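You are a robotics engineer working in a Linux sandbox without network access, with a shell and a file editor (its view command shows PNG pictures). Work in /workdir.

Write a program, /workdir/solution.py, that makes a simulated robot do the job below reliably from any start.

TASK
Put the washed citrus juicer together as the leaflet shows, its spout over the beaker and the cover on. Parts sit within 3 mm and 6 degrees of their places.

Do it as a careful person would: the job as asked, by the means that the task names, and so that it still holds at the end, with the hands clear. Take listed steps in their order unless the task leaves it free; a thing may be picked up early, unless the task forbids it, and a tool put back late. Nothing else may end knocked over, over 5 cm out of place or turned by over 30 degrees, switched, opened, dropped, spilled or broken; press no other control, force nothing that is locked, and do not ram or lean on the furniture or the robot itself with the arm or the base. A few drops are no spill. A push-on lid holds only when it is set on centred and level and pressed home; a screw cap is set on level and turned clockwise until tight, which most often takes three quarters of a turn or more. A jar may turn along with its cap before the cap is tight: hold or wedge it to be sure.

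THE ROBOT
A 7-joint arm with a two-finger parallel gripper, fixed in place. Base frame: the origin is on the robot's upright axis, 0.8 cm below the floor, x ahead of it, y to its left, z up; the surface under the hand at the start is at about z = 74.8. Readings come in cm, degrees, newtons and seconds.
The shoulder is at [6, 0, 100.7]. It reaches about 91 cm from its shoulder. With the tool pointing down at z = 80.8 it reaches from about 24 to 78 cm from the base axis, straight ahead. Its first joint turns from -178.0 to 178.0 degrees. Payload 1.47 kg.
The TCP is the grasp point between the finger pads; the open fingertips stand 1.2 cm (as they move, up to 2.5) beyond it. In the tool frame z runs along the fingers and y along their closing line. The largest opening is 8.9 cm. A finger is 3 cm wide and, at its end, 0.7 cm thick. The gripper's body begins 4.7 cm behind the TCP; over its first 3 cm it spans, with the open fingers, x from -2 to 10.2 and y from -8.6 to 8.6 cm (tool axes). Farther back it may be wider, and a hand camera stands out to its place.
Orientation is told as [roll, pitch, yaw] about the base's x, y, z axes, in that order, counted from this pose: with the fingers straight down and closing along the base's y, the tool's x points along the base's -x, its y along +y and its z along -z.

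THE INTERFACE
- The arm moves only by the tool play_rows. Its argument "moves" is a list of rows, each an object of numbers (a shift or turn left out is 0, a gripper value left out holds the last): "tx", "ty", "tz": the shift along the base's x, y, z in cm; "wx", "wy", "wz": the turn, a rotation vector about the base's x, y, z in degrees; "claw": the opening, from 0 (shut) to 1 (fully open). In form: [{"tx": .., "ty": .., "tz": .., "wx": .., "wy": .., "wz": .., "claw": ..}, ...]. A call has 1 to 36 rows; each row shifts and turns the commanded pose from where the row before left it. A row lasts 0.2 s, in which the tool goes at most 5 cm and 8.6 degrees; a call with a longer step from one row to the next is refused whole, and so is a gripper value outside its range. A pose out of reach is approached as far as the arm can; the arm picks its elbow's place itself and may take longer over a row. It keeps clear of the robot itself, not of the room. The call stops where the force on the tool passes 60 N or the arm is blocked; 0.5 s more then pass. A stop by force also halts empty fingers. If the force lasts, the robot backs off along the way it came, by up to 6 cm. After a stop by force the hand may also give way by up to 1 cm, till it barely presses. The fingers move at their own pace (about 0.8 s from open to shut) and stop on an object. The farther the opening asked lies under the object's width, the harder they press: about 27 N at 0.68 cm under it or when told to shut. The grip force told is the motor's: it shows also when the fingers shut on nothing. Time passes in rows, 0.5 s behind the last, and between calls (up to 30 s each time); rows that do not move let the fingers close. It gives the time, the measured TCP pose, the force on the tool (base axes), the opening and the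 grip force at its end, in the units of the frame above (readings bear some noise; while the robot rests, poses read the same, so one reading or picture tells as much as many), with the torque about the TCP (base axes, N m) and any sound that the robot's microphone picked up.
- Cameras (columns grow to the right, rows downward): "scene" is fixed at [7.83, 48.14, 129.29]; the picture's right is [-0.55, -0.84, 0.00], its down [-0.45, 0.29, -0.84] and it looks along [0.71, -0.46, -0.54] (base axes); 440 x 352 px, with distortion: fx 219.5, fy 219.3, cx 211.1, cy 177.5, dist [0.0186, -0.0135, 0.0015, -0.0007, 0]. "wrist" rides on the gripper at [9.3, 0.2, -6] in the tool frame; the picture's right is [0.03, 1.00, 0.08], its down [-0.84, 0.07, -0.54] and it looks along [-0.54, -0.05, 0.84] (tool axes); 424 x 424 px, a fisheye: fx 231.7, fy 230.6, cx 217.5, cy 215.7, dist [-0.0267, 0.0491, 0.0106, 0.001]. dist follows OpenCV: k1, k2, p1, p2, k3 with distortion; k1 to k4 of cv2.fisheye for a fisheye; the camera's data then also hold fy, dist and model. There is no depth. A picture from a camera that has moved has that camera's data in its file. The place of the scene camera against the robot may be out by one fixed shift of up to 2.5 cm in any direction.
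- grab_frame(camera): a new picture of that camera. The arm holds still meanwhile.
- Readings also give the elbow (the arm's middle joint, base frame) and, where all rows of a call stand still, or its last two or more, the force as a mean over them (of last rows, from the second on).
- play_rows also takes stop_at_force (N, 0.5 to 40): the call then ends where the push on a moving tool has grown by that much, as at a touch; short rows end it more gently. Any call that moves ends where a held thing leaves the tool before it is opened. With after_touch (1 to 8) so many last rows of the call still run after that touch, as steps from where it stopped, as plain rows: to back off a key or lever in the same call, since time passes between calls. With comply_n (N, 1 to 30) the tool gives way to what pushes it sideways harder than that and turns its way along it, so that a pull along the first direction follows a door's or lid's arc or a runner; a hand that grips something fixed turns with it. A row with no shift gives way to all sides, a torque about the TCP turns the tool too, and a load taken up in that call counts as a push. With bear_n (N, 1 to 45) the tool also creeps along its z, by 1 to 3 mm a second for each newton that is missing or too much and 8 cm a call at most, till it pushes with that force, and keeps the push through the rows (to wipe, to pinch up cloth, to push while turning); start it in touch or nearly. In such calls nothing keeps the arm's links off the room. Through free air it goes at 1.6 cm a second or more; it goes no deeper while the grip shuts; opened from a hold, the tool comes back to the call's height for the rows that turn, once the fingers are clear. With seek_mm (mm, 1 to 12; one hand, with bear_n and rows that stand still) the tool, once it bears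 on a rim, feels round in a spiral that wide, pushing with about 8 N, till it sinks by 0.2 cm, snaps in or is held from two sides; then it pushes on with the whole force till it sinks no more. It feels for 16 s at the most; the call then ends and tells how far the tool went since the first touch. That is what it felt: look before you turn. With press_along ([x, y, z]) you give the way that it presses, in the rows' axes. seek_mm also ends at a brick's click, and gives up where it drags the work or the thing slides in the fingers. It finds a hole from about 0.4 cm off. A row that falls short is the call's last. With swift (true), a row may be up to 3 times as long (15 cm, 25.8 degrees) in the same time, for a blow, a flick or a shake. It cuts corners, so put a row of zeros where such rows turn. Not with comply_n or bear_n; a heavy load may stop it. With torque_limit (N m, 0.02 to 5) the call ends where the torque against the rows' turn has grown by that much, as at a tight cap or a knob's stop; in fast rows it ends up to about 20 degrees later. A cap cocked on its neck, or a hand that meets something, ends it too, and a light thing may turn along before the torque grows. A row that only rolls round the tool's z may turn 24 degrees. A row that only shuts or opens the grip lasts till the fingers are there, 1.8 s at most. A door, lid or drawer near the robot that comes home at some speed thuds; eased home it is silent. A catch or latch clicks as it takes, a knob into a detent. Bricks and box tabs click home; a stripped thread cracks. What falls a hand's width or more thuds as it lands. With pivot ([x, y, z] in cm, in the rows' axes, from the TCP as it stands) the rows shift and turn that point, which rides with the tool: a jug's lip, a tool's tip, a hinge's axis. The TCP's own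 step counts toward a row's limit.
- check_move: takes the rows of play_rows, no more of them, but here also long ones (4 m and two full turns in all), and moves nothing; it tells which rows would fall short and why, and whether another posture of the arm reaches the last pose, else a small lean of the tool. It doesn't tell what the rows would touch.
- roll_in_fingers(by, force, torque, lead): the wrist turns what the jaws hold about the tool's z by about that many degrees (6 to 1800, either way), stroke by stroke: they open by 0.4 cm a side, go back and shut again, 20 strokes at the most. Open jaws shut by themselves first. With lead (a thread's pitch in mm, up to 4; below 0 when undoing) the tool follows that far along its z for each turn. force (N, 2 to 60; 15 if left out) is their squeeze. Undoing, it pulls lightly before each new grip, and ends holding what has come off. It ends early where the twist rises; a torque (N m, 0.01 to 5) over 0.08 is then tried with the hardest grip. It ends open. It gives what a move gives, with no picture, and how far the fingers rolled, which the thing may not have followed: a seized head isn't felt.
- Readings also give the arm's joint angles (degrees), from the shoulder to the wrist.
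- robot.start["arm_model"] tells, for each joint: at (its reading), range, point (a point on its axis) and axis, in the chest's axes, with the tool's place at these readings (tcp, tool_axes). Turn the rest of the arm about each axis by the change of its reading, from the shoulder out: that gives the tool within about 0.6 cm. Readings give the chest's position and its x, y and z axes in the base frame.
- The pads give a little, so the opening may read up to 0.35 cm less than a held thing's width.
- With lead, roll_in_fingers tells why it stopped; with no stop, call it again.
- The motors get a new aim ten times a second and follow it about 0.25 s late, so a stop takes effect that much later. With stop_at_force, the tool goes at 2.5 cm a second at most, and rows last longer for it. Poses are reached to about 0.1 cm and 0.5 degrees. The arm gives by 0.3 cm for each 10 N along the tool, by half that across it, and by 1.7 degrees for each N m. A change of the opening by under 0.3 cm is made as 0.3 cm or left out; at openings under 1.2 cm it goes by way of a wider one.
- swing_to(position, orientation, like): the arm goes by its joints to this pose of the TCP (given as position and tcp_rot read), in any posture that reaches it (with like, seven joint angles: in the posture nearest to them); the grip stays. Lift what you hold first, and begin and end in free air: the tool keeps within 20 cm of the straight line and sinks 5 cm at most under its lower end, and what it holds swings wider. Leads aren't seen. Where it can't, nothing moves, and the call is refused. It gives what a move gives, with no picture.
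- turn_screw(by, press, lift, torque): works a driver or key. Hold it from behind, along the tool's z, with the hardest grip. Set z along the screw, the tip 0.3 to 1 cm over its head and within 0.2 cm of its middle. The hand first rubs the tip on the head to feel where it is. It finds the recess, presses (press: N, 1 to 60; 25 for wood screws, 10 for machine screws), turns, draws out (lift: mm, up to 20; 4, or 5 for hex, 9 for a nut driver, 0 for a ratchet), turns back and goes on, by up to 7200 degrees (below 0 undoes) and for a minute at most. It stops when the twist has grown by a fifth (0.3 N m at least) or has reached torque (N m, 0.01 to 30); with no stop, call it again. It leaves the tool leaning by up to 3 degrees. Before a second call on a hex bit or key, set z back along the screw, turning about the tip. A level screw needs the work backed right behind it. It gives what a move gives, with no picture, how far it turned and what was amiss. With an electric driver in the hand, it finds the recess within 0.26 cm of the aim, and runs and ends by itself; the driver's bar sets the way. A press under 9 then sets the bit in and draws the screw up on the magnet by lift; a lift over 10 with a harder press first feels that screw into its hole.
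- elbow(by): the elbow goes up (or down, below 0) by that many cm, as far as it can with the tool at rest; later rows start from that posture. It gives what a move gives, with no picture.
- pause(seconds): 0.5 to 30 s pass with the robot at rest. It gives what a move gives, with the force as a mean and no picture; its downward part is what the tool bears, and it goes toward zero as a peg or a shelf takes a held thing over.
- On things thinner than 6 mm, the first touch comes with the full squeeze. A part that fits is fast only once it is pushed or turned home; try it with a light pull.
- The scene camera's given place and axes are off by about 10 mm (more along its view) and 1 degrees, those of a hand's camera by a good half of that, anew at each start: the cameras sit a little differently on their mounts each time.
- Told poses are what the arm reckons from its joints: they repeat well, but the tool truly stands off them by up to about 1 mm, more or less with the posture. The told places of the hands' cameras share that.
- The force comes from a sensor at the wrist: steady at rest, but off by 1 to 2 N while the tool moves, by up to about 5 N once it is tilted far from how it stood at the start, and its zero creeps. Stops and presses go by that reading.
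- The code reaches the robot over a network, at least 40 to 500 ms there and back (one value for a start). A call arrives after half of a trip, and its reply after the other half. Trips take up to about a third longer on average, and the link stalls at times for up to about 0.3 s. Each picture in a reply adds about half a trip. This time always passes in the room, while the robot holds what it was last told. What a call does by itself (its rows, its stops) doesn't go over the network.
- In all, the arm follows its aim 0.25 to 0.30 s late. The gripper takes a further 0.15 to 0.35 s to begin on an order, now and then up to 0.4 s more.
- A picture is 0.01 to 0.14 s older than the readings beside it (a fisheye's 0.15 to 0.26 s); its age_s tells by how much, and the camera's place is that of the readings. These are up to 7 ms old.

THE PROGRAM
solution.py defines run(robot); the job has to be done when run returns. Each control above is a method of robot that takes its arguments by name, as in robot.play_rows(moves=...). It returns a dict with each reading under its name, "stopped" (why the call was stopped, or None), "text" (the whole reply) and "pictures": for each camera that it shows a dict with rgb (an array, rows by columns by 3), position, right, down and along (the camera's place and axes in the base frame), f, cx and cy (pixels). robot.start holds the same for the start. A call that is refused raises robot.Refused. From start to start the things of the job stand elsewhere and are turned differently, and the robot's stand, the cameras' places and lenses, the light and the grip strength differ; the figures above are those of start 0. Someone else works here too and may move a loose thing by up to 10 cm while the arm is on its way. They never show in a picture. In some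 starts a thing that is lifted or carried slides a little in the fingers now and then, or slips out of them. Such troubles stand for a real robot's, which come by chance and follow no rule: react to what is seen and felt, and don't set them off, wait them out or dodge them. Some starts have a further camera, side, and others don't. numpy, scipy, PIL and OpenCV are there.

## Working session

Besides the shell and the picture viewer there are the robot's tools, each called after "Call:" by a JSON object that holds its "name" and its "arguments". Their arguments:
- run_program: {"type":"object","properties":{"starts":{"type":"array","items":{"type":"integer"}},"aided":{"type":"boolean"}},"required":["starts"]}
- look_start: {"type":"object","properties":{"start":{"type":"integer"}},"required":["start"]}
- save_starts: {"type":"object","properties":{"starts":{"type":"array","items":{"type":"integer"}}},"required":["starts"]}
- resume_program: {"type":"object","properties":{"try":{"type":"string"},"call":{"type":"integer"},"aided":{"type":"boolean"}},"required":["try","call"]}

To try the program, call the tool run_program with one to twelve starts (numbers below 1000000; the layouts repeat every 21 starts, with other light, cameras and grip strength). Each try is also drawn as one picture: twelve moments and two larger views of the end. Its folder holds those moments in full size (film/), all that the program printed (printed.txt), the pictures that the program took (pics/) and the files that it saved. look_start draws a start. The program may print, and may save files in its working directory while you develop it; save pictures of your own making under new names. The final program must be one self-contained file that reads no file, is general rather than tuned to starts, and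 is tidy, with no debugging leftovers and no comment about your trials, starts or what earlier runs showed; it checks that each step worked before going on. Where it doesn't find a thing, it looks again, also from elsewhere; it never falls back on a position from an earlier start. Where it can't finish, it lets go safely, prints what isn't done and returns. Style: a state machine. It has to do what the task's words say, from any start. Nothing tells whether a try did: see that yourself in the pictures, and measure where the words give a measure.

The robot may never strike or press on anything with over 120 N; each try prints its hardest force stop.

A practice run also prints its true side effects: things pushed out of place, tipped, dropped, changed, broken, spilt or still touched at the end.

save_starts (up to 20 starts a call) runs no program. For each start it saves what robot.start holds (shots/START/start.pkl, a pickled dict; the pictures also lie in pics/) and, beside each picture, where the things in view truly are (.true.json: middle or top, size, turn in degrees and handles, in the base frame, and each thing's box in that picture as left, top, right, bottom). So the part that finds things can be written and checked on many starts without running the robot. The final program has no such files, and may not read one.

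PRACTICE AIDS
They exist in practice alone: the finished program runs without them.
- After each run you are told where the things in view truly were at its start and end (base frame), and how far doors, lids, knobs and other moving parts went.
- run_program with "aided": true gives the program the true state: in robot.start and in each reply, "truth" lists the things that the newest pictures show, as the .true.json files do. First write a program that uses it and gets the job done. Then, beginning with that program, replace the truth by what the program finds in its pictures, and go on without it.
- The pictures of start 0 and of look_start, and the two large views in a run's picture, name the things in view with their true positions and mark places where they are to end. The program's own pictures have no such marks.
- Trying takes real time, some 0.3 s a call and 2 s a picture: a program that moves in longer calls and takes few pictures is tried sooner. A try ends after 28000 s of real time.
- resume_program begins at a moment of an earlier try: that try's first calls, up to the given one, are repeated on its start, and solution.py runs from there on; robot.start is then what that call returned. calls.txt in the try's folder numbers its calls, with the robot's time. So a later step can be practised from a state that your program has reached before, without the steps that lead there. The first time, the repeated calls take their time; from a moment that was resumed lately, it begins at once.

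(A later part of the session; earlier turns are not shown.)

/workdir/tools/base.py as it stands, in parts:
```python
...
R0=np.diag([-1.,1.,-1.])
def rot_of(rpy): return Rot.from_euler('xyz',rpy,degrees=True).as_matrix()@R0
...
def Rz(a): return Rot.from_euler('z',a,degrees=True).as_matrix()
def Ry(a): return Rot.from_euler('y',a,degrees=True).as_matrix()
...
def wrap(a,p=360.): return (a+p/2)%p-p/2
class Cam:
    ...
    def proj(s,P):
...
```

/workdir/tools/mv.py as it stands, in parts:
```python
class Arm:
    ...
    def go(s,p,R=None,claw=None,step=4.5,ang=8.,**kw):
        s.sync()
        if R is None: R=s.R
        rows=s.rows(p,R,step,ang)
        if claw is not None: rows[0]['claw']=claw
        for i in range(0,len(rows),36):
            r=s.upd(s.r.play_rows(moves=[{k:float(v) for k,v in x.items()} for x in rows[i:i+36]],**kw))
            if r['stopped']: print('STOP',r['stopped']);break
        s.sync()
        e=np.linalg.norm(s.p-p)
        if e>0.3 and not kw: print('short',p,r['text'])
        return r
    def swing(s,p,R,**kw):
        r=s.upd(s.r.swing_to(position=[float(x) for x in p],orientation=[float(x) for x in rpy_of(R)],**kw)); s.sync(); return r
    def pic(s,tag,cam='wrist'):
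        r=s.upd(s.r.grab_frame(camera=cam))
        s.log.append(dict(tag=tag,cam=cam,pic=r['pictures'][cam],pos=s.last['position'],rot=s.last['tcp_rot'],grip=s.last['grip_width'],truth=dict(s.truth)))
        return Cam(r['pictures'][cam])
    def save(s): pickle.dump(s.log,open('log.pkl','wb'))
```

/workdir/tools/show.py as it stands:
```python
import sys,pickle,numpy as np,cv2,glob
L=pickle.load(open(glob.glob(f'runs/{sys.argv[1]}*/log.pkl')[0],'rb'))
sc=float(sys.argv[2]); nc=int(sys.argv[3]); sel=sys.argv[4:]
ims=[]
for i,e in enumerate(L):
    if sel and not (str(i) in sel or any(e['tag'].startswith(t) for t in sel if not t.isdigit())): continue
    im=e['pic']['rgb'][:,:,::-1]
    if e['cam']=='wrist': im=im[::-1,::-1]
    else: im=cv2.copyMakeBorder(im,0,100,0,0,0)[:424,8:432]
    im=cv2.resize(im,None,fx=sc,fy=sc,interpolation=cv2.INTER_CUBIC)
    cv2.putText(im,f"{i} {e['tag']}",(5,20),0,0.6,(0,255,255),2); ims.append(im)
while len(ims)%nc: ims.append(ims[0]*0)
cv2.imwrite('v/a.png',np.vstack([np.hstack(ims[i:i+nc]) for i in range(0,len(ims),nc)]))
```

View /workdir/v/a.png

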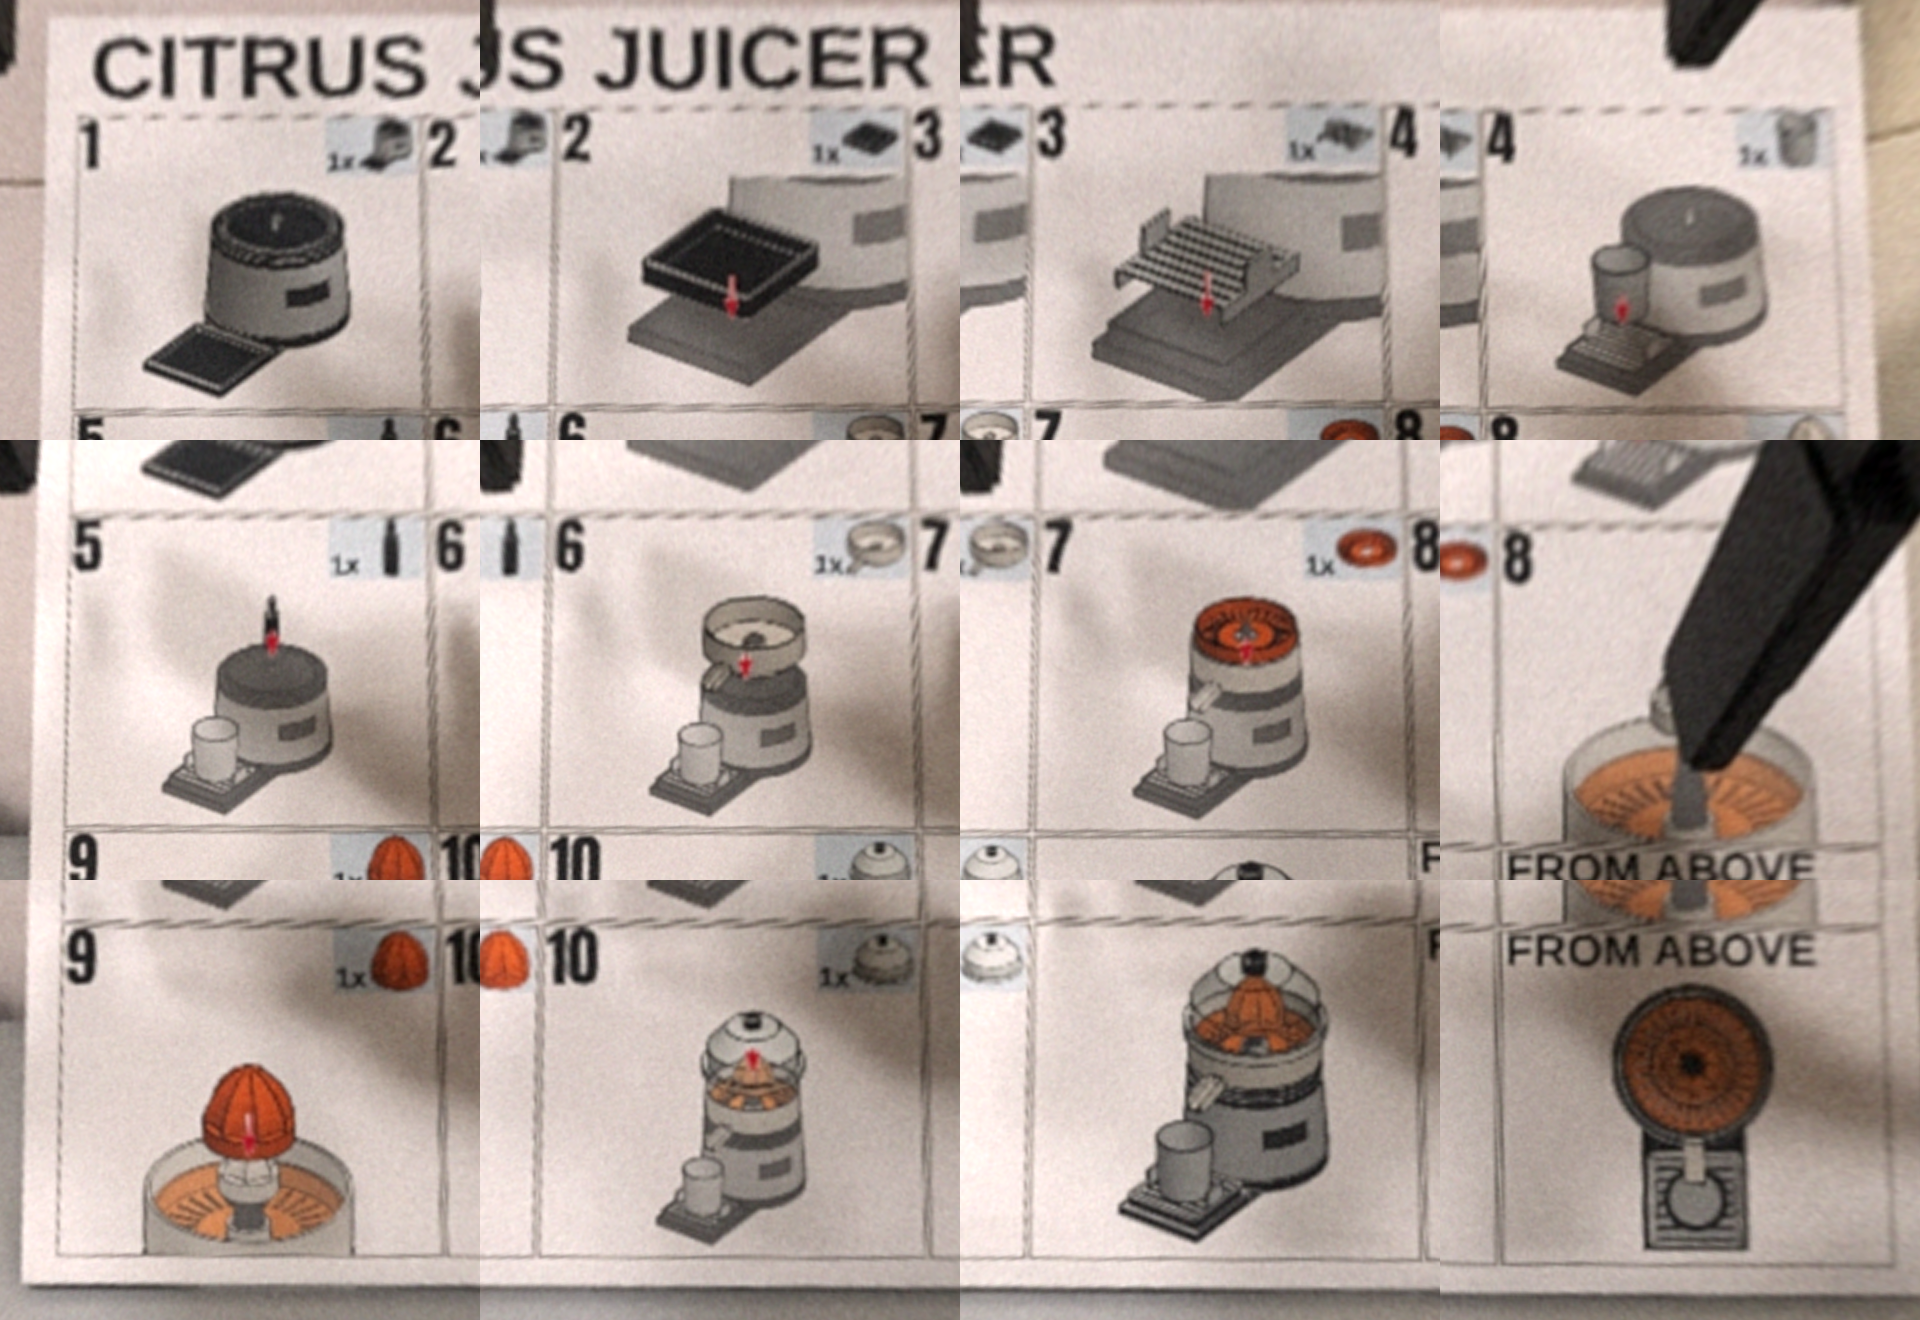

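```bash
cd /workdir; cat > tools/e1.py <<'E'
def run(robot):
    a=Arm(robot)
    T=dict(a.truth)
    a.go([45,10,105],Rz(-90)@R0); print(a.last['joint angles'])
    a.go([45,10,105],Rz(-179)@R0); print(a.last['joint angles'])
    m=T['juicer motor']; yw=np.radians(m['yaw']); ay=np.array([-np.sin(yw),np.cos(yw),0])
    c=np.array(m['centre'])
    items=[('motor',c+4.3*ay,90),('tongue',c-7*ay,90)]+[(n,np.array(T[n]['centre']),86) for n in ['drip grid','drip pan','dust cover','large reamer']]+[None]+[(n,np.array(T[n]['centre']),85) for n in ['drive shaft','small reamer','pulp strainer','juice bowl','juice beaker']]
    k=1
    for it in items:
        if it is None:
            a.go(a.p+[0,0,10]); a.go([55,-14,96]); continue
        n,c,z=it
        for yaw in (-60,-180,-300)[::k]:
            R=Rz(yaw+np.degrees(np.arctan2(c[1],c[0]-6)))@R0
            p=c-R[:,0]*3; p[2]=z
            if a.p[2]>z+1: a.go([p[0],p[1],a.p[2]],R)
            r=a.go(p,R); print(n,r['joint angles'],r['position'])
            a.pic(n)
        k=-k
    a.save()
E
sed -i "s/print('short',p,r\['text'\])/print('short',p,s.p,[l for l in r['text'].split(chr(10)) if 'reach' in l])/" tools/mv.py
cat tools/base.py tools/mv.py tools/e1.py > solution.py
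```

```text
(no output)
```

Call:
{"name": "run_program", "arguments": {"starts": [0], "aided": true}}

```text
start 0: the program ran to its end; ended at 106 s after 73 calls; force stops 0; side effects: none; picture: runs/005_start0/film.png
truly, at the start (base frame, cm): juicer motor middle [47.5, 5.2, 80.4], turned -77.0 degrees; drip pan middle [52.6, 46.3, 76.0], turned -17.0 degrees; drip grid middle [50.5, 33.9, 76.5], turned -163.0 degrees; juice beaker middle [70.9, -13.4, 78.1], turned -11.0 degrees; drive shaft middle [55.8, -14.0, 78.6], turned 106.0 degrees; juice bowl middle [71.1, -26.3, 77.6], turned 171.0 degrees; pulp strainer middle [57.8, -26.8, 76.1], turned 172.0 degrees; small reamer middle [60.0, -15.5, 76.9], turned 142.0 degrees; large reamer middle [60.0, 27.5, 77.6], turned 30.0 degrees; dust cover middle [65.8, 40.3, 79.2], turned -61.0 degrees
truly, at the end (base frame, cm): juicer motor middle [47.5, 5.2, 80.4], turned -77.0 degrees; drip pan middle [52.6, 46.3, 76.0], turned -17.0 degrees; drip grid middle [50.5, 33.9, 76.5], turned -163.0 degrees; juice beaker middle [70.9, -13.4, 78.1], turned -11.0 degrees; drive shaft middle [55.8, -14.0, 78.6], turned 106.0 degrees; juice bowl middle [71.1, -26.3, 77.6], turned 171.0 degrees; pulp strainer middle [57.8, -26.8, 76.1], turned 172.0 degrees; small reamer middle [60.0, -15.5, 76.9], turned 142.0 degrees; large reamer middle [60.0, 27.5, 77.6], turned 30.0 degrees; dust cover middle [65.8, 40.3, 79.2], turned -61.0 degrees; parts tray middle [64.1, -23.1, 75.5], turned -93.0 degrees; citrus juicer leaflet middle [92.0, -13.0, 88.1], turned -85.0 degrees; teal t-shirt middle [88.8, 28.7, 79.2], its own corners (two of the hem, then the upper outer ends) [[79.5, 27.0, 75.3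], [89.7, 30.7, 75.0], [81.9, 15.2, 76.0], [81.4, 34.1, 74.9]], the middle of its top edge [100.2, 26.3, 75.2], 12% lying open
.49584353 38.98378281 86.        ] [51.75 42.03 85.96] ['out of reach, approached as far as the arm can: row 1 (row 1: joint 1 at its end (1 is at the shoulder); short by 0.4 cm and 4.0 degrees)']
dust cover [175.4, -73.5, -93.3, 81.4, -73.1, 88.9, 154.6] [51.75, 42.03, 85.96]
short [63.31220072 38.62343961 86.        ] [52.59 41.75 85.98] ['out of reach, approached as far as the arm can: row 2 (row 2: joint 1 at its end (1 is at the shoulder); short by 0.7 cm and 8.0 degrees)']
dust cover [175.5, -74.9, -92.1, 79.9, -74.7, 90.2, 146.6] [52.59, 41.75, 85.98]
short [65.59195576 43.29277757 86.        ] [52.7  41.68 86.01] ['out of reach, approached as far as the arm can: row 1 (row 1: joint 1 at its end (1 is at the shoulder); short by 4.2 cm and 5.0 degrees)']
dust cover [175.5, -74.8, -92.1, 79.8, -74.7, 90.2, 146.5] [52.7, 41.68, 86.01]
large reamer [162.6, -74.5, -92.2, 80.9, -74.5, 90.3, 156.1] [60.12, 30.51, 85.96]
large reamer [151.8, -79.4, -84.8, 93.8, -79.1, 94.5, 39.3] [57.35, 26.15, 85.97]
large reamer [158.2, -82.0, -83.9, 80.4, -83.2, 97.5, -87.4] [62.48, 25.83, 85.94]
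drive shaft [100.4, -91.0, -76.5, 105.5, -87.4, 103.1, -78.6] [56.47, -16.91, 84.95]
drive shaft [96.0, -89.9, -77.1, 115.6, -84.1, 101.4, 48.4] [52.99, -13.21, 84.93]
drive shaft [104.9, -84.2, -81.3, 105.0, -81.6, 96.9, 166.7] [57.96, -11.9, 84.98]
small reamer [111.5, -83.9, -82.4, 94.2, -83.2, 96.9, 162.2] [62.08, -13.44, 84.93]
small reamer [102.2, -87.9, -78.7, 105.4, -84.7, 100.0, 44.3] [57.16, -14.65, 84.96]
small reamer [107.5, -88.6, -78.4, 93.6, -87.5, 101.3, -82.4] [60.81, -18.37, 84.97]
pulp strainer [100.0, -88.7, -78.1, 87.9, -89.0, 102.0, -84.5] [57.86, -29.8, 85.01]
pulp strainer [94.6, -88.4, -78.4, 100.0, -86.3, 101.2, 42.6] [55.17, -25.44, 84.97]
pulp strainer [104.3, -85.6, -81.2, 88.1, -85.8, 98.8, 160.4] [60.3, -25.14, 84.99]
juice bowl [148.7, -82.3, -87.7, 22.5, -89.3, 97.9, 133.4] [73.43, -24.45, 85.0]
juice bowl [123.2, -83.8, -84.1, 61.7, -87.2, 98.0, 27.3] [68.37, -25.16, 84.95]
short [ 71.51760197 -29.27079259  85.        ] [ 71.65 -28.93  85.02] []
juice bowl [143.1, -82.2, -88.6, 25.3, -87.7, 97.4, -109.6] [71.65, -28.93, 85.02]
short [ 71.84366676 -16.24771716  85.        ] [ 71.65 -16.65  84.91] []
juice beaker [132.7, -83.9, -84.0, 59.2, -88.1, 98.5, -95.6] [71.65, -16.65, 84.91]
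juice beaker [124.0, -83.7, -83.5, 77.6, -85.3, 97.7, 33.9] [67.88, -12.73, 85.05]
juice beaker [137.6, -81.5, -87.7, 58.5, -84.0, 96.5, 148.3] [72.89, -11.18, 85.11]
```

```bash
cd /workdir; head -22 runs/005_start0/printed.txt | cut -c1-200; python3 tools/show.py 005 1.5 3 0 1 2 3 4 5
```

```text
[66.7, -21.7, -43.8, 118.1, -15.3, 78.6, -61.8]
[51.9, -18.3, -32.3, 118.7, -10.0, 77.0, 22.4]
motor [61.6, 10.8, -59.2, 121.6, 11.8, 53.3, -131.7] [53.49, 3.77, 89.95]
motor [76.0, -6.5, -67.2, 131.4, -7.8, 51.4, 5.9] [48.68, 5.8, 89.99]
motor [78.3, 17.2, -71.4, 120.8, 20.1, 55.3, 108.5] [52.95, 8.96, 90.02]
tongue [130.3, 28.8, -122.8, 143.5, 29.0, 56.3, 100.9] [41.8, 6.35, 90.0]
tongue [147.4, 31.2, -142.3, 152.0, 22.6, 55.3, -18.5] [37.76, 3.36, 89.92]
tongue [144.9, 19.0, -143.9, 144.2, 13.9, 51.9, -135.0] [42.44, 1.26, 90.09]
drip grid [168.4, -42.0, -121.5, 97.8, -39.7, 63.3, -98.2] [53.34, 32.71, 86.04]
drip grid [164.3, -32.4, -119.8, 110.6, -34.0, 56.6, 23.1] [48.08, 32.03, 86.08]
drip grid [173.3, -43.0, -120.5, 97.4, -40.9, 64.1, 147.8] [50.2, 36.93, 85.95]
short [51.8329046  49.20026975 86.        ] [50.83 42.38 85.89] ['out of reach, approached as far as the arm can: row 2 (row 2: joint 1 at its end (1 is at the shoulder); short by 2.8 cm and 2.0 degre
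drip pan [175.3, -76.0, -90.3, 82.6, -75.9, 91.0, 157.0] [50.83, 42.38, 85.89]
short [50.47184042 44.18554102 86.        ] [50.95 42.28 85.92] ['out of reach, approached as far as the arm can: row 2 (row 2: joint 1 at its end (1 is at the shoulder); short by 0.3 cm and 8.0 degre
drip pan [175.3, -73.8, -92.6, 82.6, -73.6, 89.2, 149.0] [50.95, 42.28, 85.92]
short [55.49525499 45.51418923 86.        ] [51.07 42.32 85.92] ['out of reach, approached as far as the arm can: row 1 (row 1: joint 1 at its end (1 is at the shoulder); short by 0.3 cm and 5.0 degre
drip pan [175.5, -73.7, -92.9, 82.2, -73.4, 89.1, 151.3] [51.07, 42.32, 85.92]
short [68.49584353 38.98378281 86.        ] [51.75 42.03 85.96] ['out of reach, approached as far as the arm can: row 1 (row 1: joint 1 at its end (1 is at the shoulder); short by 0.4 cm and 4.0 degre
dust cover [175.4, -73.5, -93.3, 81.4, -73.1, 88.9, 154.6] [51.75, 42.03, 85.96]
short [63.31220072 38.62343961 86.        ] [52.59 41.75 85.98] ['out of reach, approached as far as the arm can: row 2 (row 2: joint 1 at its end (1 is at the shoulder); short by 0.7 cm and 8.0 degre
dust cover [175.5, -74.9, -92.1, 79.9, -74.7, 90.2, 146.6] [52.59, 41.75, 85.98]
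short [65.59195576 43.29277757 86.        ] [52.7  41.68 86.01] ['out of reach, approached as far as the arm can: row 1 (row 1: joint 1 at its end (1 is at the shoulder); short by 4.2 cm and 5.0 degre
```

View /workdir/v/a.png

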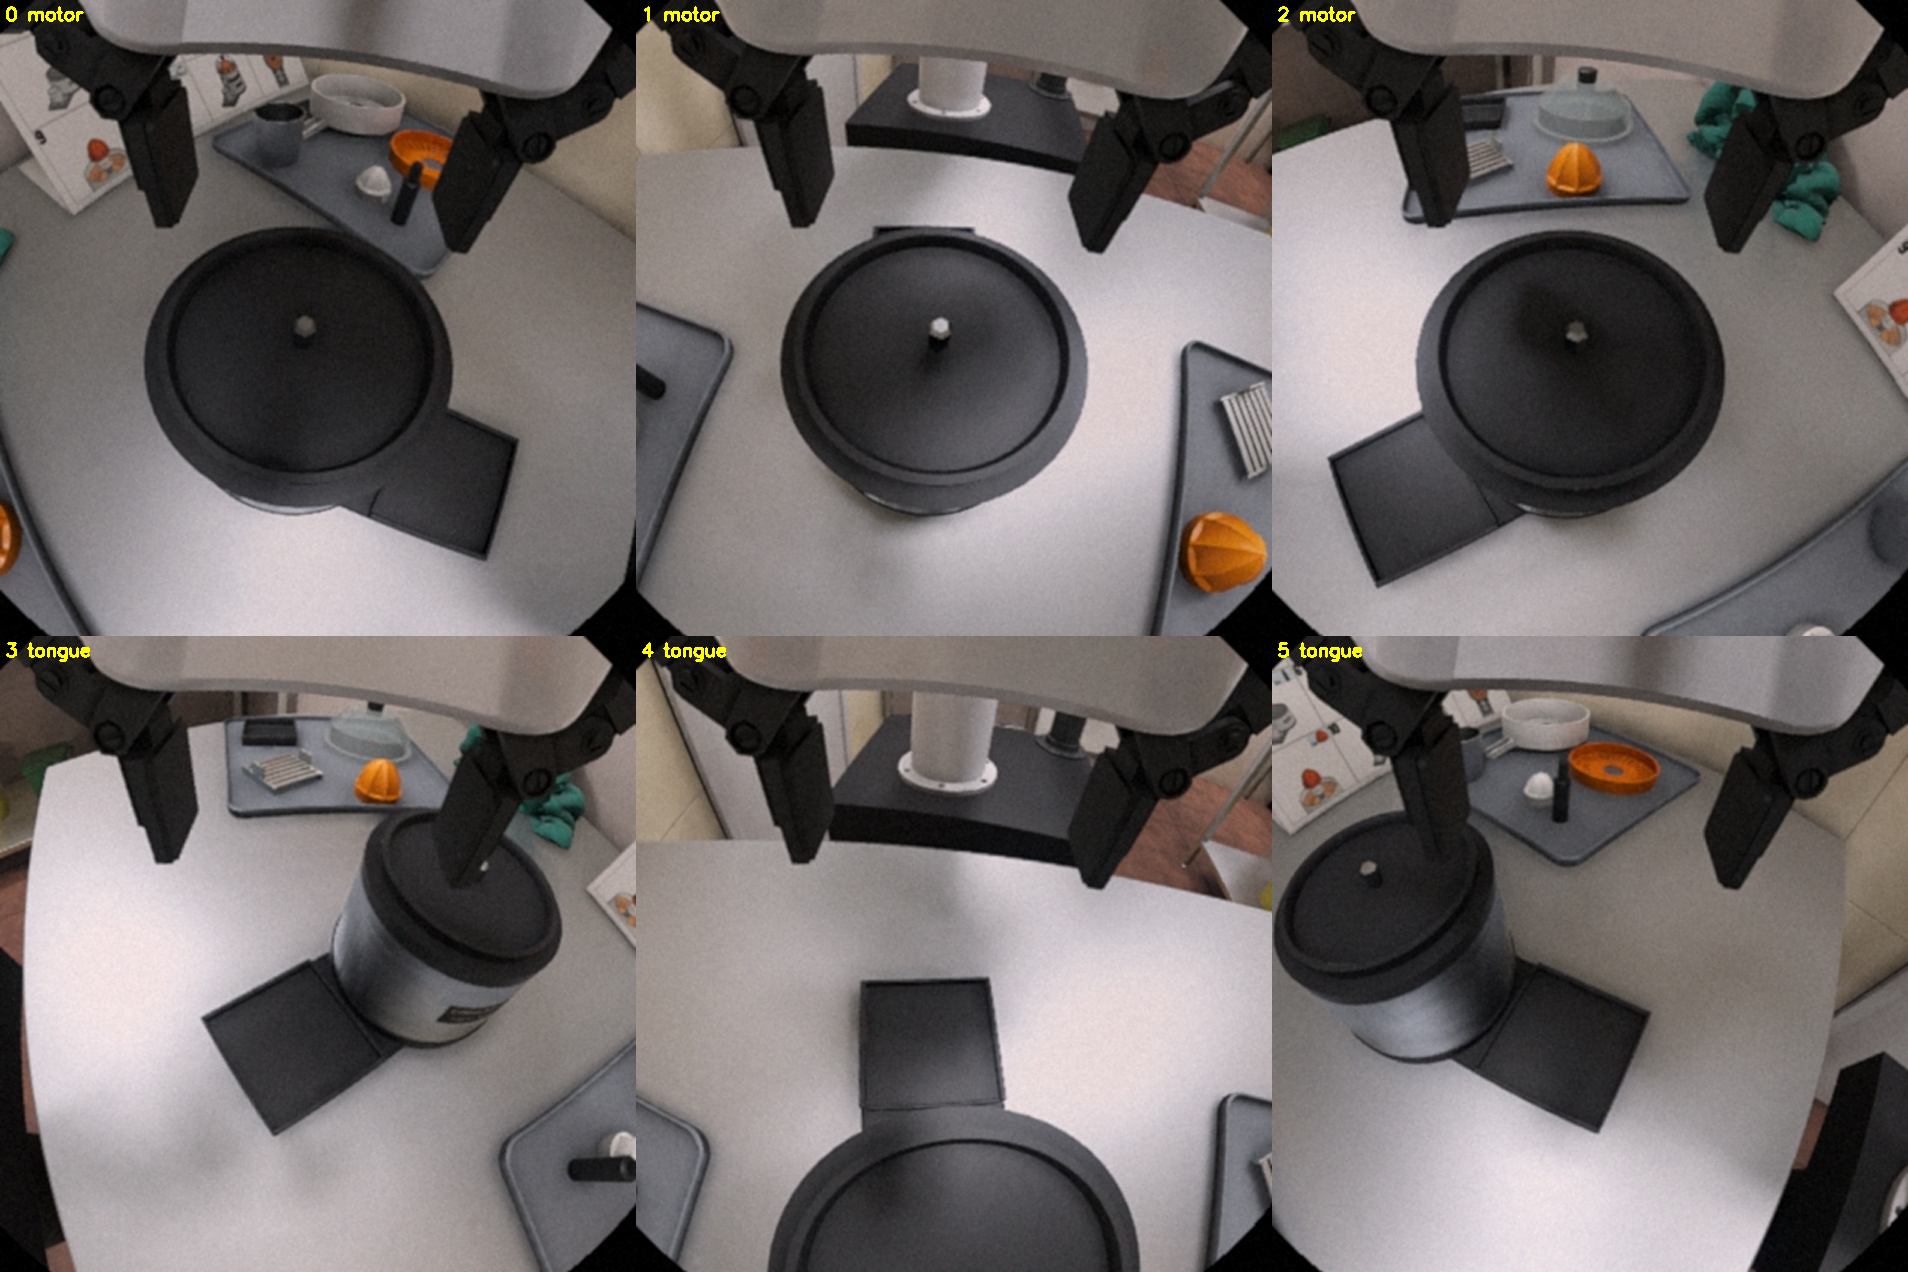

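```bash
cd /workdir; cat > tools/crop.py <<'E'
import sys;sys.path.insert(0,'tools')
from base import *
import glob
def virt(c,T,half,N=400,up=(0,0,1)):
    """virtual pinhole view centred on T, +-half cm"""
    T=np.array(T,float);a=T-c.o;a/=np.linalg.norm(a)
    r=np.cross(a,up); 
    if np.linalg.norm(r)<0.15: r=-c.R[0]-a*(a@-c.R[0])
    r/=np.linalg.norm(r);d=np.cross(a,r)
    g=np.linspace(-half,half,N)
    uv=c.proj(T+g[None,:,None]*r+g[:,None,None]*d).astype(np.float32)
    im=cv2.remap(c.rgb[:,:,::-1].copy(),uv[...,0],uv[...,1],cv2.INTER_CUBIC)
    D=np.linalg.norm(T-c.o)
    def pr(P):
        q=np.asarray(P)-c.o; k=D/(q@a)
        return (np.stack([(q@r)*k,(q@d)*k],-1)/half+1)*(N-1)/2
    return im,pr
def gam(im,g=0.6): return (255*(im/255.)**g).astype(np.uint8)
def load(n): return pickle.load(open(glob.glob(f'runs/{n}*/log.pkl')[0],'rb'))
def sheet(ims,nc,fn='v/a.png'):
    ims=list(ims)
    while len(ims)%nc: ims.append(ims[0]*0)
    cv2.imwrite(fn,np.vstack([np.hstack(ims[i:i+nc]) for i in range(0,len(ims),nc)]))
E
python3 -c "
import sys;sys.path.insert(0,'tools')
from crop import *
L=load('005');ims=[]
for e in L:
    n=e['tag']
    if n in('tongue','drip pan','dust cover'):continue
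    if n=='motor': T=[51.7,6.17,85.6];h=1.5
    else: T=e['truth'][n]['centre'];h=max(e['truth'][n]['size'])*0.65
    ims.append(gam(virt(Cam(e['pic']),T,h,320)[0],0.7))
sheet(ims,6)"
```

```text
(no output)
```

View /workdir/v/a.png

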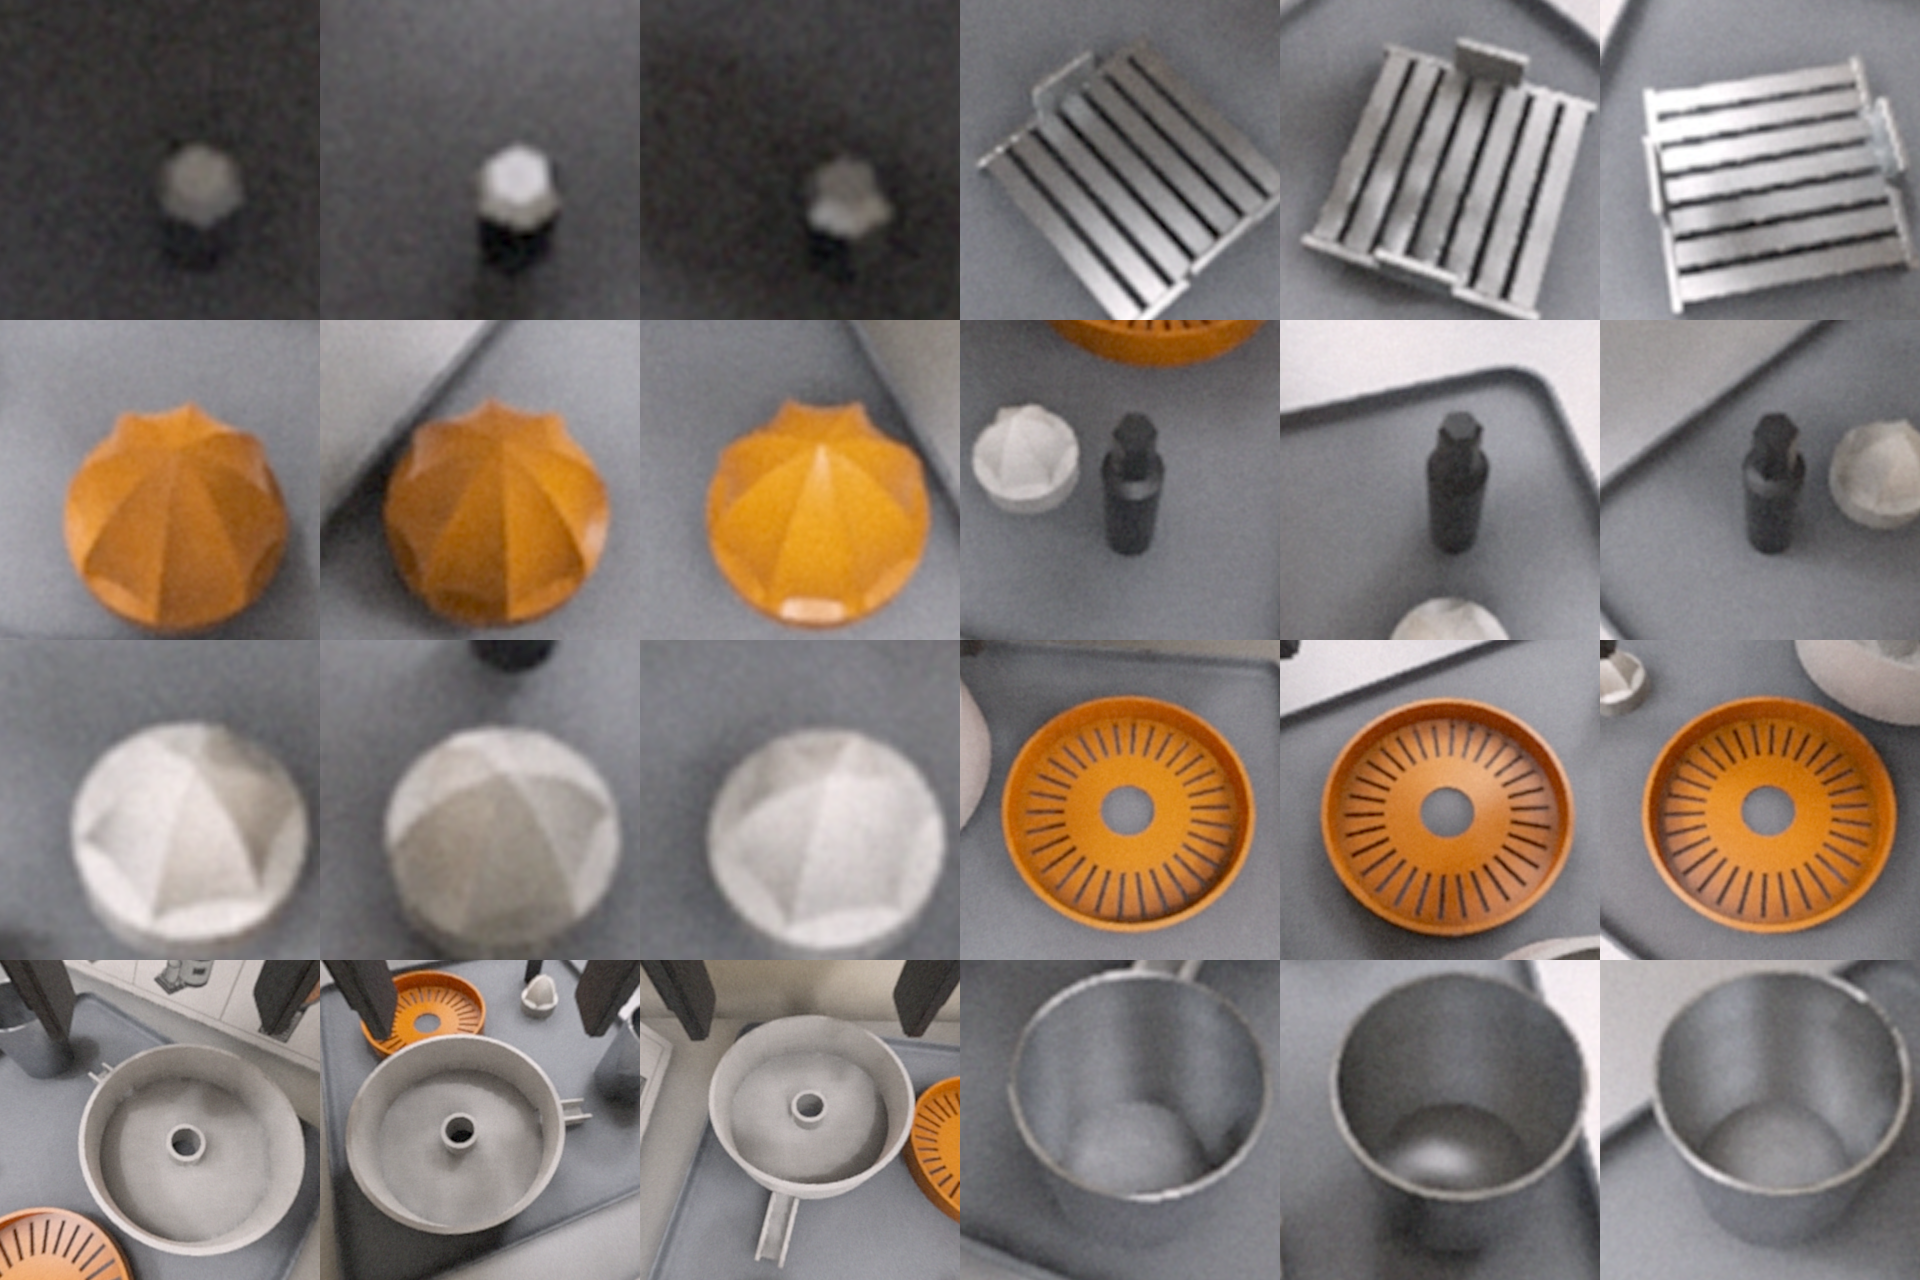

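```bash
cd /workdir; cat > tools/kin.py <<'E'
class Kin:
    def __init__(s,start):
        m=start['arm_model']; C=np.array(start['chest axes']).T; o=np.array(start['chest position'])
        s.q0=np.array(m['at']); s.lo,s.hi=np.array(m['range']).T
        s.pt=np.array(m['point'])@C.T+o; ax=np.array(m['axis'])@C.T; s.ax=ax/np.linalg.norm(ax,axis=1)[:,None]
        s.p0=np.array(start['position']); s.R0=rot_of(start['tcp_rot'])
    def fk(s,q):
        Rs=Rot.from_rotvec(s.ax*np.radians(q-s.q0)[:,None]).as_matrix()
        R=np.eye(3);t=np.zeros(3);P=np.zeros((7,3));A=np.zeros((7,3))
        for i in range(7):
            P[i]=R@s.pt[i]+t;A[i]=R@s.ax[i];R=R@Rs[i];t=P[i]-R@s.pt[i]
        return R@s.p0+t,R@s.R0,P,A
    def ik(s,p,R,j3=0.):
        az=np.degrees(np.arctan2(p[1],p[0]-6)); yaw=np.degrees(np.arctan2(R[1,0],R[0,0]))
        q=np.array([az-j3*.6,25,j3,95,0,70,wrap(az-yaw)]);fr=[0,1,3,4,5,6]
        for it in range(40):
            pp,RR,P,A=s.fk(q)
            e=np.r_[p-pp,30*Rot.from_matrix(R@RR.T).as_rotvec()]
            if np.linalg.norm(e)<0.02: q[6]=wrap(q[6]); return q
            J=np.vstack([np.cross(A,pp-P).T,30*A.T])[:,fr]
            d=np.degrees(np.linalg.solve(J.T@J+np.eye(6)*.5,J.T@e)); q[fr]+=d*min(1,25/np.abs(d).max())
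        return None
def tool(head,tilt=0.):
    """head: heading of the tool's x (camera side); tilt>0 raises the camera"""
    return Rz(head+180)@Ry(tilt)@R0
E
cat > tools/e1.py <<'E'
def run(robot):
    a=Arm(robot);K=Kin(robot.start)
    T=dict(a.truth)
    def sw(p,R):
        q=K.ik(np.array(p,float),R)
        if q is None: print('noik',p);return False
        t=a.last['time']
        try: a.swing(p,R,like=[float(x) for x in q])
        except robot.Refused as e: print('refused',e);return False
        print('sw',q.round(),a.last['joint angles'],(a.p-p).round(2),round(a.last['time']-t,1));return True
    sw([50,10,105],tool(10))
    for p in ([60,40,100],[50,-30,100],[70,-25,95],[40,0,100],[50,30,95]):
        a.go(p);print(a.last['joint angles'],a.last['elbow'])
    m=T['juicer motor']; yw=np.radians(m['yaw']); ay=np.array([-np.sin(yw),np.cos(yw),0])
    c=np.array(m['centre'])
    def look(n,c,head,tilt,z,back):
        R=tool(head,tilt);p=np.array(c,float)+back*np.array([np.cos(np.radians(head)),np.sin(np.radians(head)),0]);p[2]=z
        if a.p[2]<97: a.go([a.p[0],a.p[1],98])
        if sw([p[0],p[1],98],R):
            a.go(p,R);a.pic(n)
    look('motor',c+4.3*ay,110,-20,82,12)
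    look('motor',c+4.3*ay,-125,-20,87,10)
    look('motor',c+4.3*ay,20,30,92,-4)
    look('tongue',c-7*ay,103,-15,81,3)
    look('tongue',c-7*ay,103,25,82,-4)
    look('tongue',c-7*ay,-130,0,80,0)
    for n in ['drip grid','drip pan']:
        c=T[n]['centre']
        look(n,c,-163+(0 if 'grid' in n else -34),-15,80.5,1)
        look(n,c,107-(0 if 'grid' in n else 34),-15,80.5,1)
        look(n,c,107,25,82,-4)
    c=T['dust cover']['centre']
    look('dust cover',c,170,-15,82,10)
    look('dust cover',c,170,-25,86.5,3)
    look('dust cover',c,30,30,88,-4)
    look('large reamer',T['large reamer']['centre'],-110,-20,81,3)
    look('drive shaft',T['drive shaft']['centre'],-160,-25,82,3)
    look('drive shaft',T['drive shaft']['centre'],0,30,84.5,-5)
    look('small reamer',T['small reamer']['centre'],-160,-20,81,8)
    look('small reamer',T['small reamer']['centre'],90,30,82,-5)
    look('pulp strainer',T['pulp strainer']['centre'],180,-20,81,6)
    look('juice beaker',T['juice beaker']['centre'],80,-20,82,5)
    look('juice bowl',T['juice bowl']['centre'],180,-20,83,5)
    look('juice bowl',T['juice bowl']['centre'],-20,30,86,-5)
    a.go(a.p+[0,0,10])
    a.save()
E
cat tools/base.py tools/mv.py tools/kin.py tools/e1.py > solution.py
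```

```text
(no output)
```

Call:
{"name": "run_program", "arguments": {"starts": [0], "aided": true}}

```text
start 0: the program ran to its end; ended at 180 s after 99 calls; force stops 1, the hardest at 93 N; side effects: none; picture: runs/006_start0/film.png
truly, at the start (base frame, cm): juicer motor middle [47.5, 5.2, 80.4], turned -77.0 degrees; drip pan middle [52.6, 46.3, 76.0], turned -17.0 degrees; drip grid middle [50.5, 33.9, 76.5], turned -163.0 degrees; juice beaker middle [70.9, -13.4, 78.1], turned -11.0 degrees; drive shaft middle [55.8, -14.0, 78.6], turned 106.0 degrees; juice bowl middle [71.1, -26.3, 77.6], turned 171.0 degrees; pulp strainer middle [57.8, -26.8, 76.1], turned 172.0 degrees; small reamer middle [60.0, -15.5, 76.9], turned 142.0 degrees; large reamer middle [60.0, 27.5, 77.6], turned 30.0 degrees; dust cover middle [65.8, 40.3, 79.2], turned -61.0 degrees
truly, at the end (base frame, cm): juicer motor middle [47.5, 5.2, 80.4], turned -77.0 degrees; drip pan middle [52.6, 46.3, 76.0], turned -17.0 degrees; drip grid middle [51.9, 31.3, 76.5], turned -162.0 degrees; juice beaker middle [70.9, -13.4, 78.1], turned -11.0 degrees; drive shaft middle [55.8, -14.0, 78.6], turned 106.0 degrees; juice bowl middle [71.1, -26.3, 77.6], turned 171.0 degrees; pulp strainer middle [57.8, -26.8, 76.1], turned 172.0 degrees; small reamer middle [60.0, -15.5, 76.9], turned 142.0 degrees; large reamer middle [60.0, 27.5, 77.6], turned 30.0 degrees; dust cover middle [65.8, 40.3, 79.2], turned -61.0 degrees; parts tray middle [64.1, -23.1, 75.5], turned -93.0 degrees; citrus juicer leaflet middle [92.0, -13.0, 88.1], turned -85.0 degrees
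07] 3.4
sw [ 20. -24.   0. 138. -16.  68. -76.] [19.9, -23.4, 0.2, 138.4, -16.2, 67.9, -76.5] [ 0.05 -0.02 -0.05] 1.8
STOP stopped in row 4: the force on the tool passed its limit at 93 N (the readings are from after the stop); the commanded pose is now the measured one
short [40.00455638  6.54845281 81.        ] [40.08  6.63 85.09] []
sw [ -14.  -14.    0.  131.   23.   77. -125.] [-13.2, -14.2, -1.1, 130.4, 22.4, 76.9, -124.9] [0.07 0.   0.03] 1.7
sw [  6. -24.   0. 138.   0.  66. 136.] [3.7, -24.2, 1.9, 138.5, 0.9, 65.5, 134.9] [ 0.02 -0.01 -0.04] 5.9
sw [  39.    5.    0.  113.   -8.   48. -153.] [31.7, 5.4, 8.0, 112.6, -8.4, 48.6, -152.6] [ 0.08  0.02 -0.01] 6.5
sw [ 44.  23.   0.  84. -14.  80. -60.] [45.0, 23.2, -1.6, 84.1, -13.0, 79.8, -60.5] [0.02 0.01 0.01] 2.7
sw [ 24.  11.   0. 104.  28.  64. -95.] [20.9, 11.4, 3.6, 104.1, 27.1, 63.6, -94.6] [-0.02  0.1  -0.01] 2.5
sw [  50.   32.    0.   74.  -15.   69. -108.] [50.1, 31.6, -0.1, 73.9, -14.6, 69.1, -108.3] [ 0.04 -0.09  0.  ] 2.4
noik [np.float64(52.89237170472274), np.float64(47.25630475596303), 98]
sw [ 34.  27.   0.  83.  27.  65. -83.] [31.1, 27.2, 3.8, 82.8, 24.4, 64.5, -82.4] [ 0.   -0.02 -0.01] 2.4
sw [  44.   29.    0.   78.  -13.   64. -121.] [41.0, 29.2, 4.1, 78.3, -15.9, 64.4, -119.7] [ 0.01 -0.03 -0.02] 2.4
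sw [  41.   34.    0.   74.  -23.   58. -119.] [41.9, 34.2, -1.2, 73.7, -21.9, 57.6, -119.6] [-0.03  0.02  0.12] 1.8
sw [35. 22.  0. 98. -5. 30.  8.] [35.2, 21.6, -0.7, 98.3, -3.9, 30.2, 7.5] [0.   0.01 0.01] 4.1
sw [ 20.  12.   0. 104.  19.  52. 120.] [20.5, 12.3, -0.3, 104.0, 19.0, 52.1, 120.1] [0.03 0.04 0.01] 3.0
sw [-23.  -8.   0. 130.  26.  42. 120.] [-19.7, -7.8, -3.5, 130.0, 25.2, 41.6, 120.3] [-0.09 -0.07  0.04] 1.6
sw [-19. -17.   0. 143.  21.  27. -36.] [-18.8, -16.7, -0.4, 143.0, 21.0, 26.7, -35.8] [ 0.03  0.   -0.04] 3.9
sw [-26.  -4.   0. 124.  20.  48. 122.] [-29.1, -4.0, 2.5, 124.2, 20.0, 47.5, 121.7] [ 0.05  0.01 -0.08] 3.9
sw [ -31.   34.    0.   69.   25.   93. -124.] [-32.6, 34.1, 1.7, 69.7, 24.6, 92.4, -123.6] [ 0.   -0.02 -0.04] 5.7
sw [-34.   0.   0. 120.  16.  44. 136.] [-27.6, 0.0, -6.1, 120.4, 15.9, 43.8, 136.1] [ 0.01 -0.01  0.05] 5.9
sw [ -0.  46.   0.  49. -20.  88. -79.] [-1.8, 46.4, 3.4, 48.8, -22.1, 88.8, -78.0] [ 0.02  0.07 -0.01] 5.0
sw [-26.  23.   0.  91.  12.  49. 148.] [-22.4, 23.2, -4.4, 90.5, 13.7, 49.2, 146.3] [ 0.03 -0.03 -0.05] 5.4
sw [-22.  16.   0. 106.   3.  28.  -4.] [-22.8, 16.2, 0.4, 106.2, 2.1, 27.5, -3.9] [-0.   -0.07 -0.01] 3.7
```

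```bash
cd /workdir; head -9 runs/006_start0/printed.txt | cut -c1-200; python3 -c "
import sys;sys.path.insert(0,'tools')
from crop import *
L=load('006');ims=[]
for e in L:
    n=e['tag']
    if n=='motor': T=[51.7,6.17,82];h=9
    elif n=='tongue': T=[40.7,3.6,75.5];h=7
    else: T=e['truth'][n]['centre'];h=max(e['truth'][n]['size'])*0.7
    ims.append(gam(virt(Cam(e['pic']),T,h,320)[0],0.7))
sheet(ims,6)"
```

```text
sw [ 13.  -6.   0. 109.  -0.  76.   3.] [15.9, -5.5, -3.0, 109.4, -0.4, 76.1, 3.1] [ 0.01 -0.02 -0.01] 3.6
[34.3, 49.4, 6.1, 38.8, -4.7, 92.1, 28.1] [26.91, 14.91, 115.81]
[-15.2, 12.1, -21.3, 97.3, 4.8, 71.5, -47.7] [16.0, -4.71, 128.29]
[-15.7, 52.6, -14.2, 42.2, 11.2, 86.1, -35.2] [31.0, -8.41, 114.51]
[6.2, -26.9, -5.2, 137.2, -2.6, 69.6, -7.6] [-2.5, -1.41, 129.2]
[20.7, 13.1, 14.8, 103.7, -3.8, 63.7, 26.8] [16.4, 5.39, 128.1]
sw [ 32.  -1.   0. 117. -21.  70. -70.] [26.2, -1.4, 5.9, 117.4, -21.0, 69.5, -69.6] [ 0.   -0.01  0.01] 2.7
sw [-12. -20.   0. 138.  22.  56. 102.] [-10.9, -20.0, -0.9, 138.3, 22.2, 55.5, 101.5] [-0.03 -0.04 -0.03] 4.2
sw [  5. -27.   0. 152.  17.  27. -28.] [6.3, -27.4, -1.5, 152.0, 15.3, 27.0, -27.2] [0.07 0.03 0.07] 3.4
```

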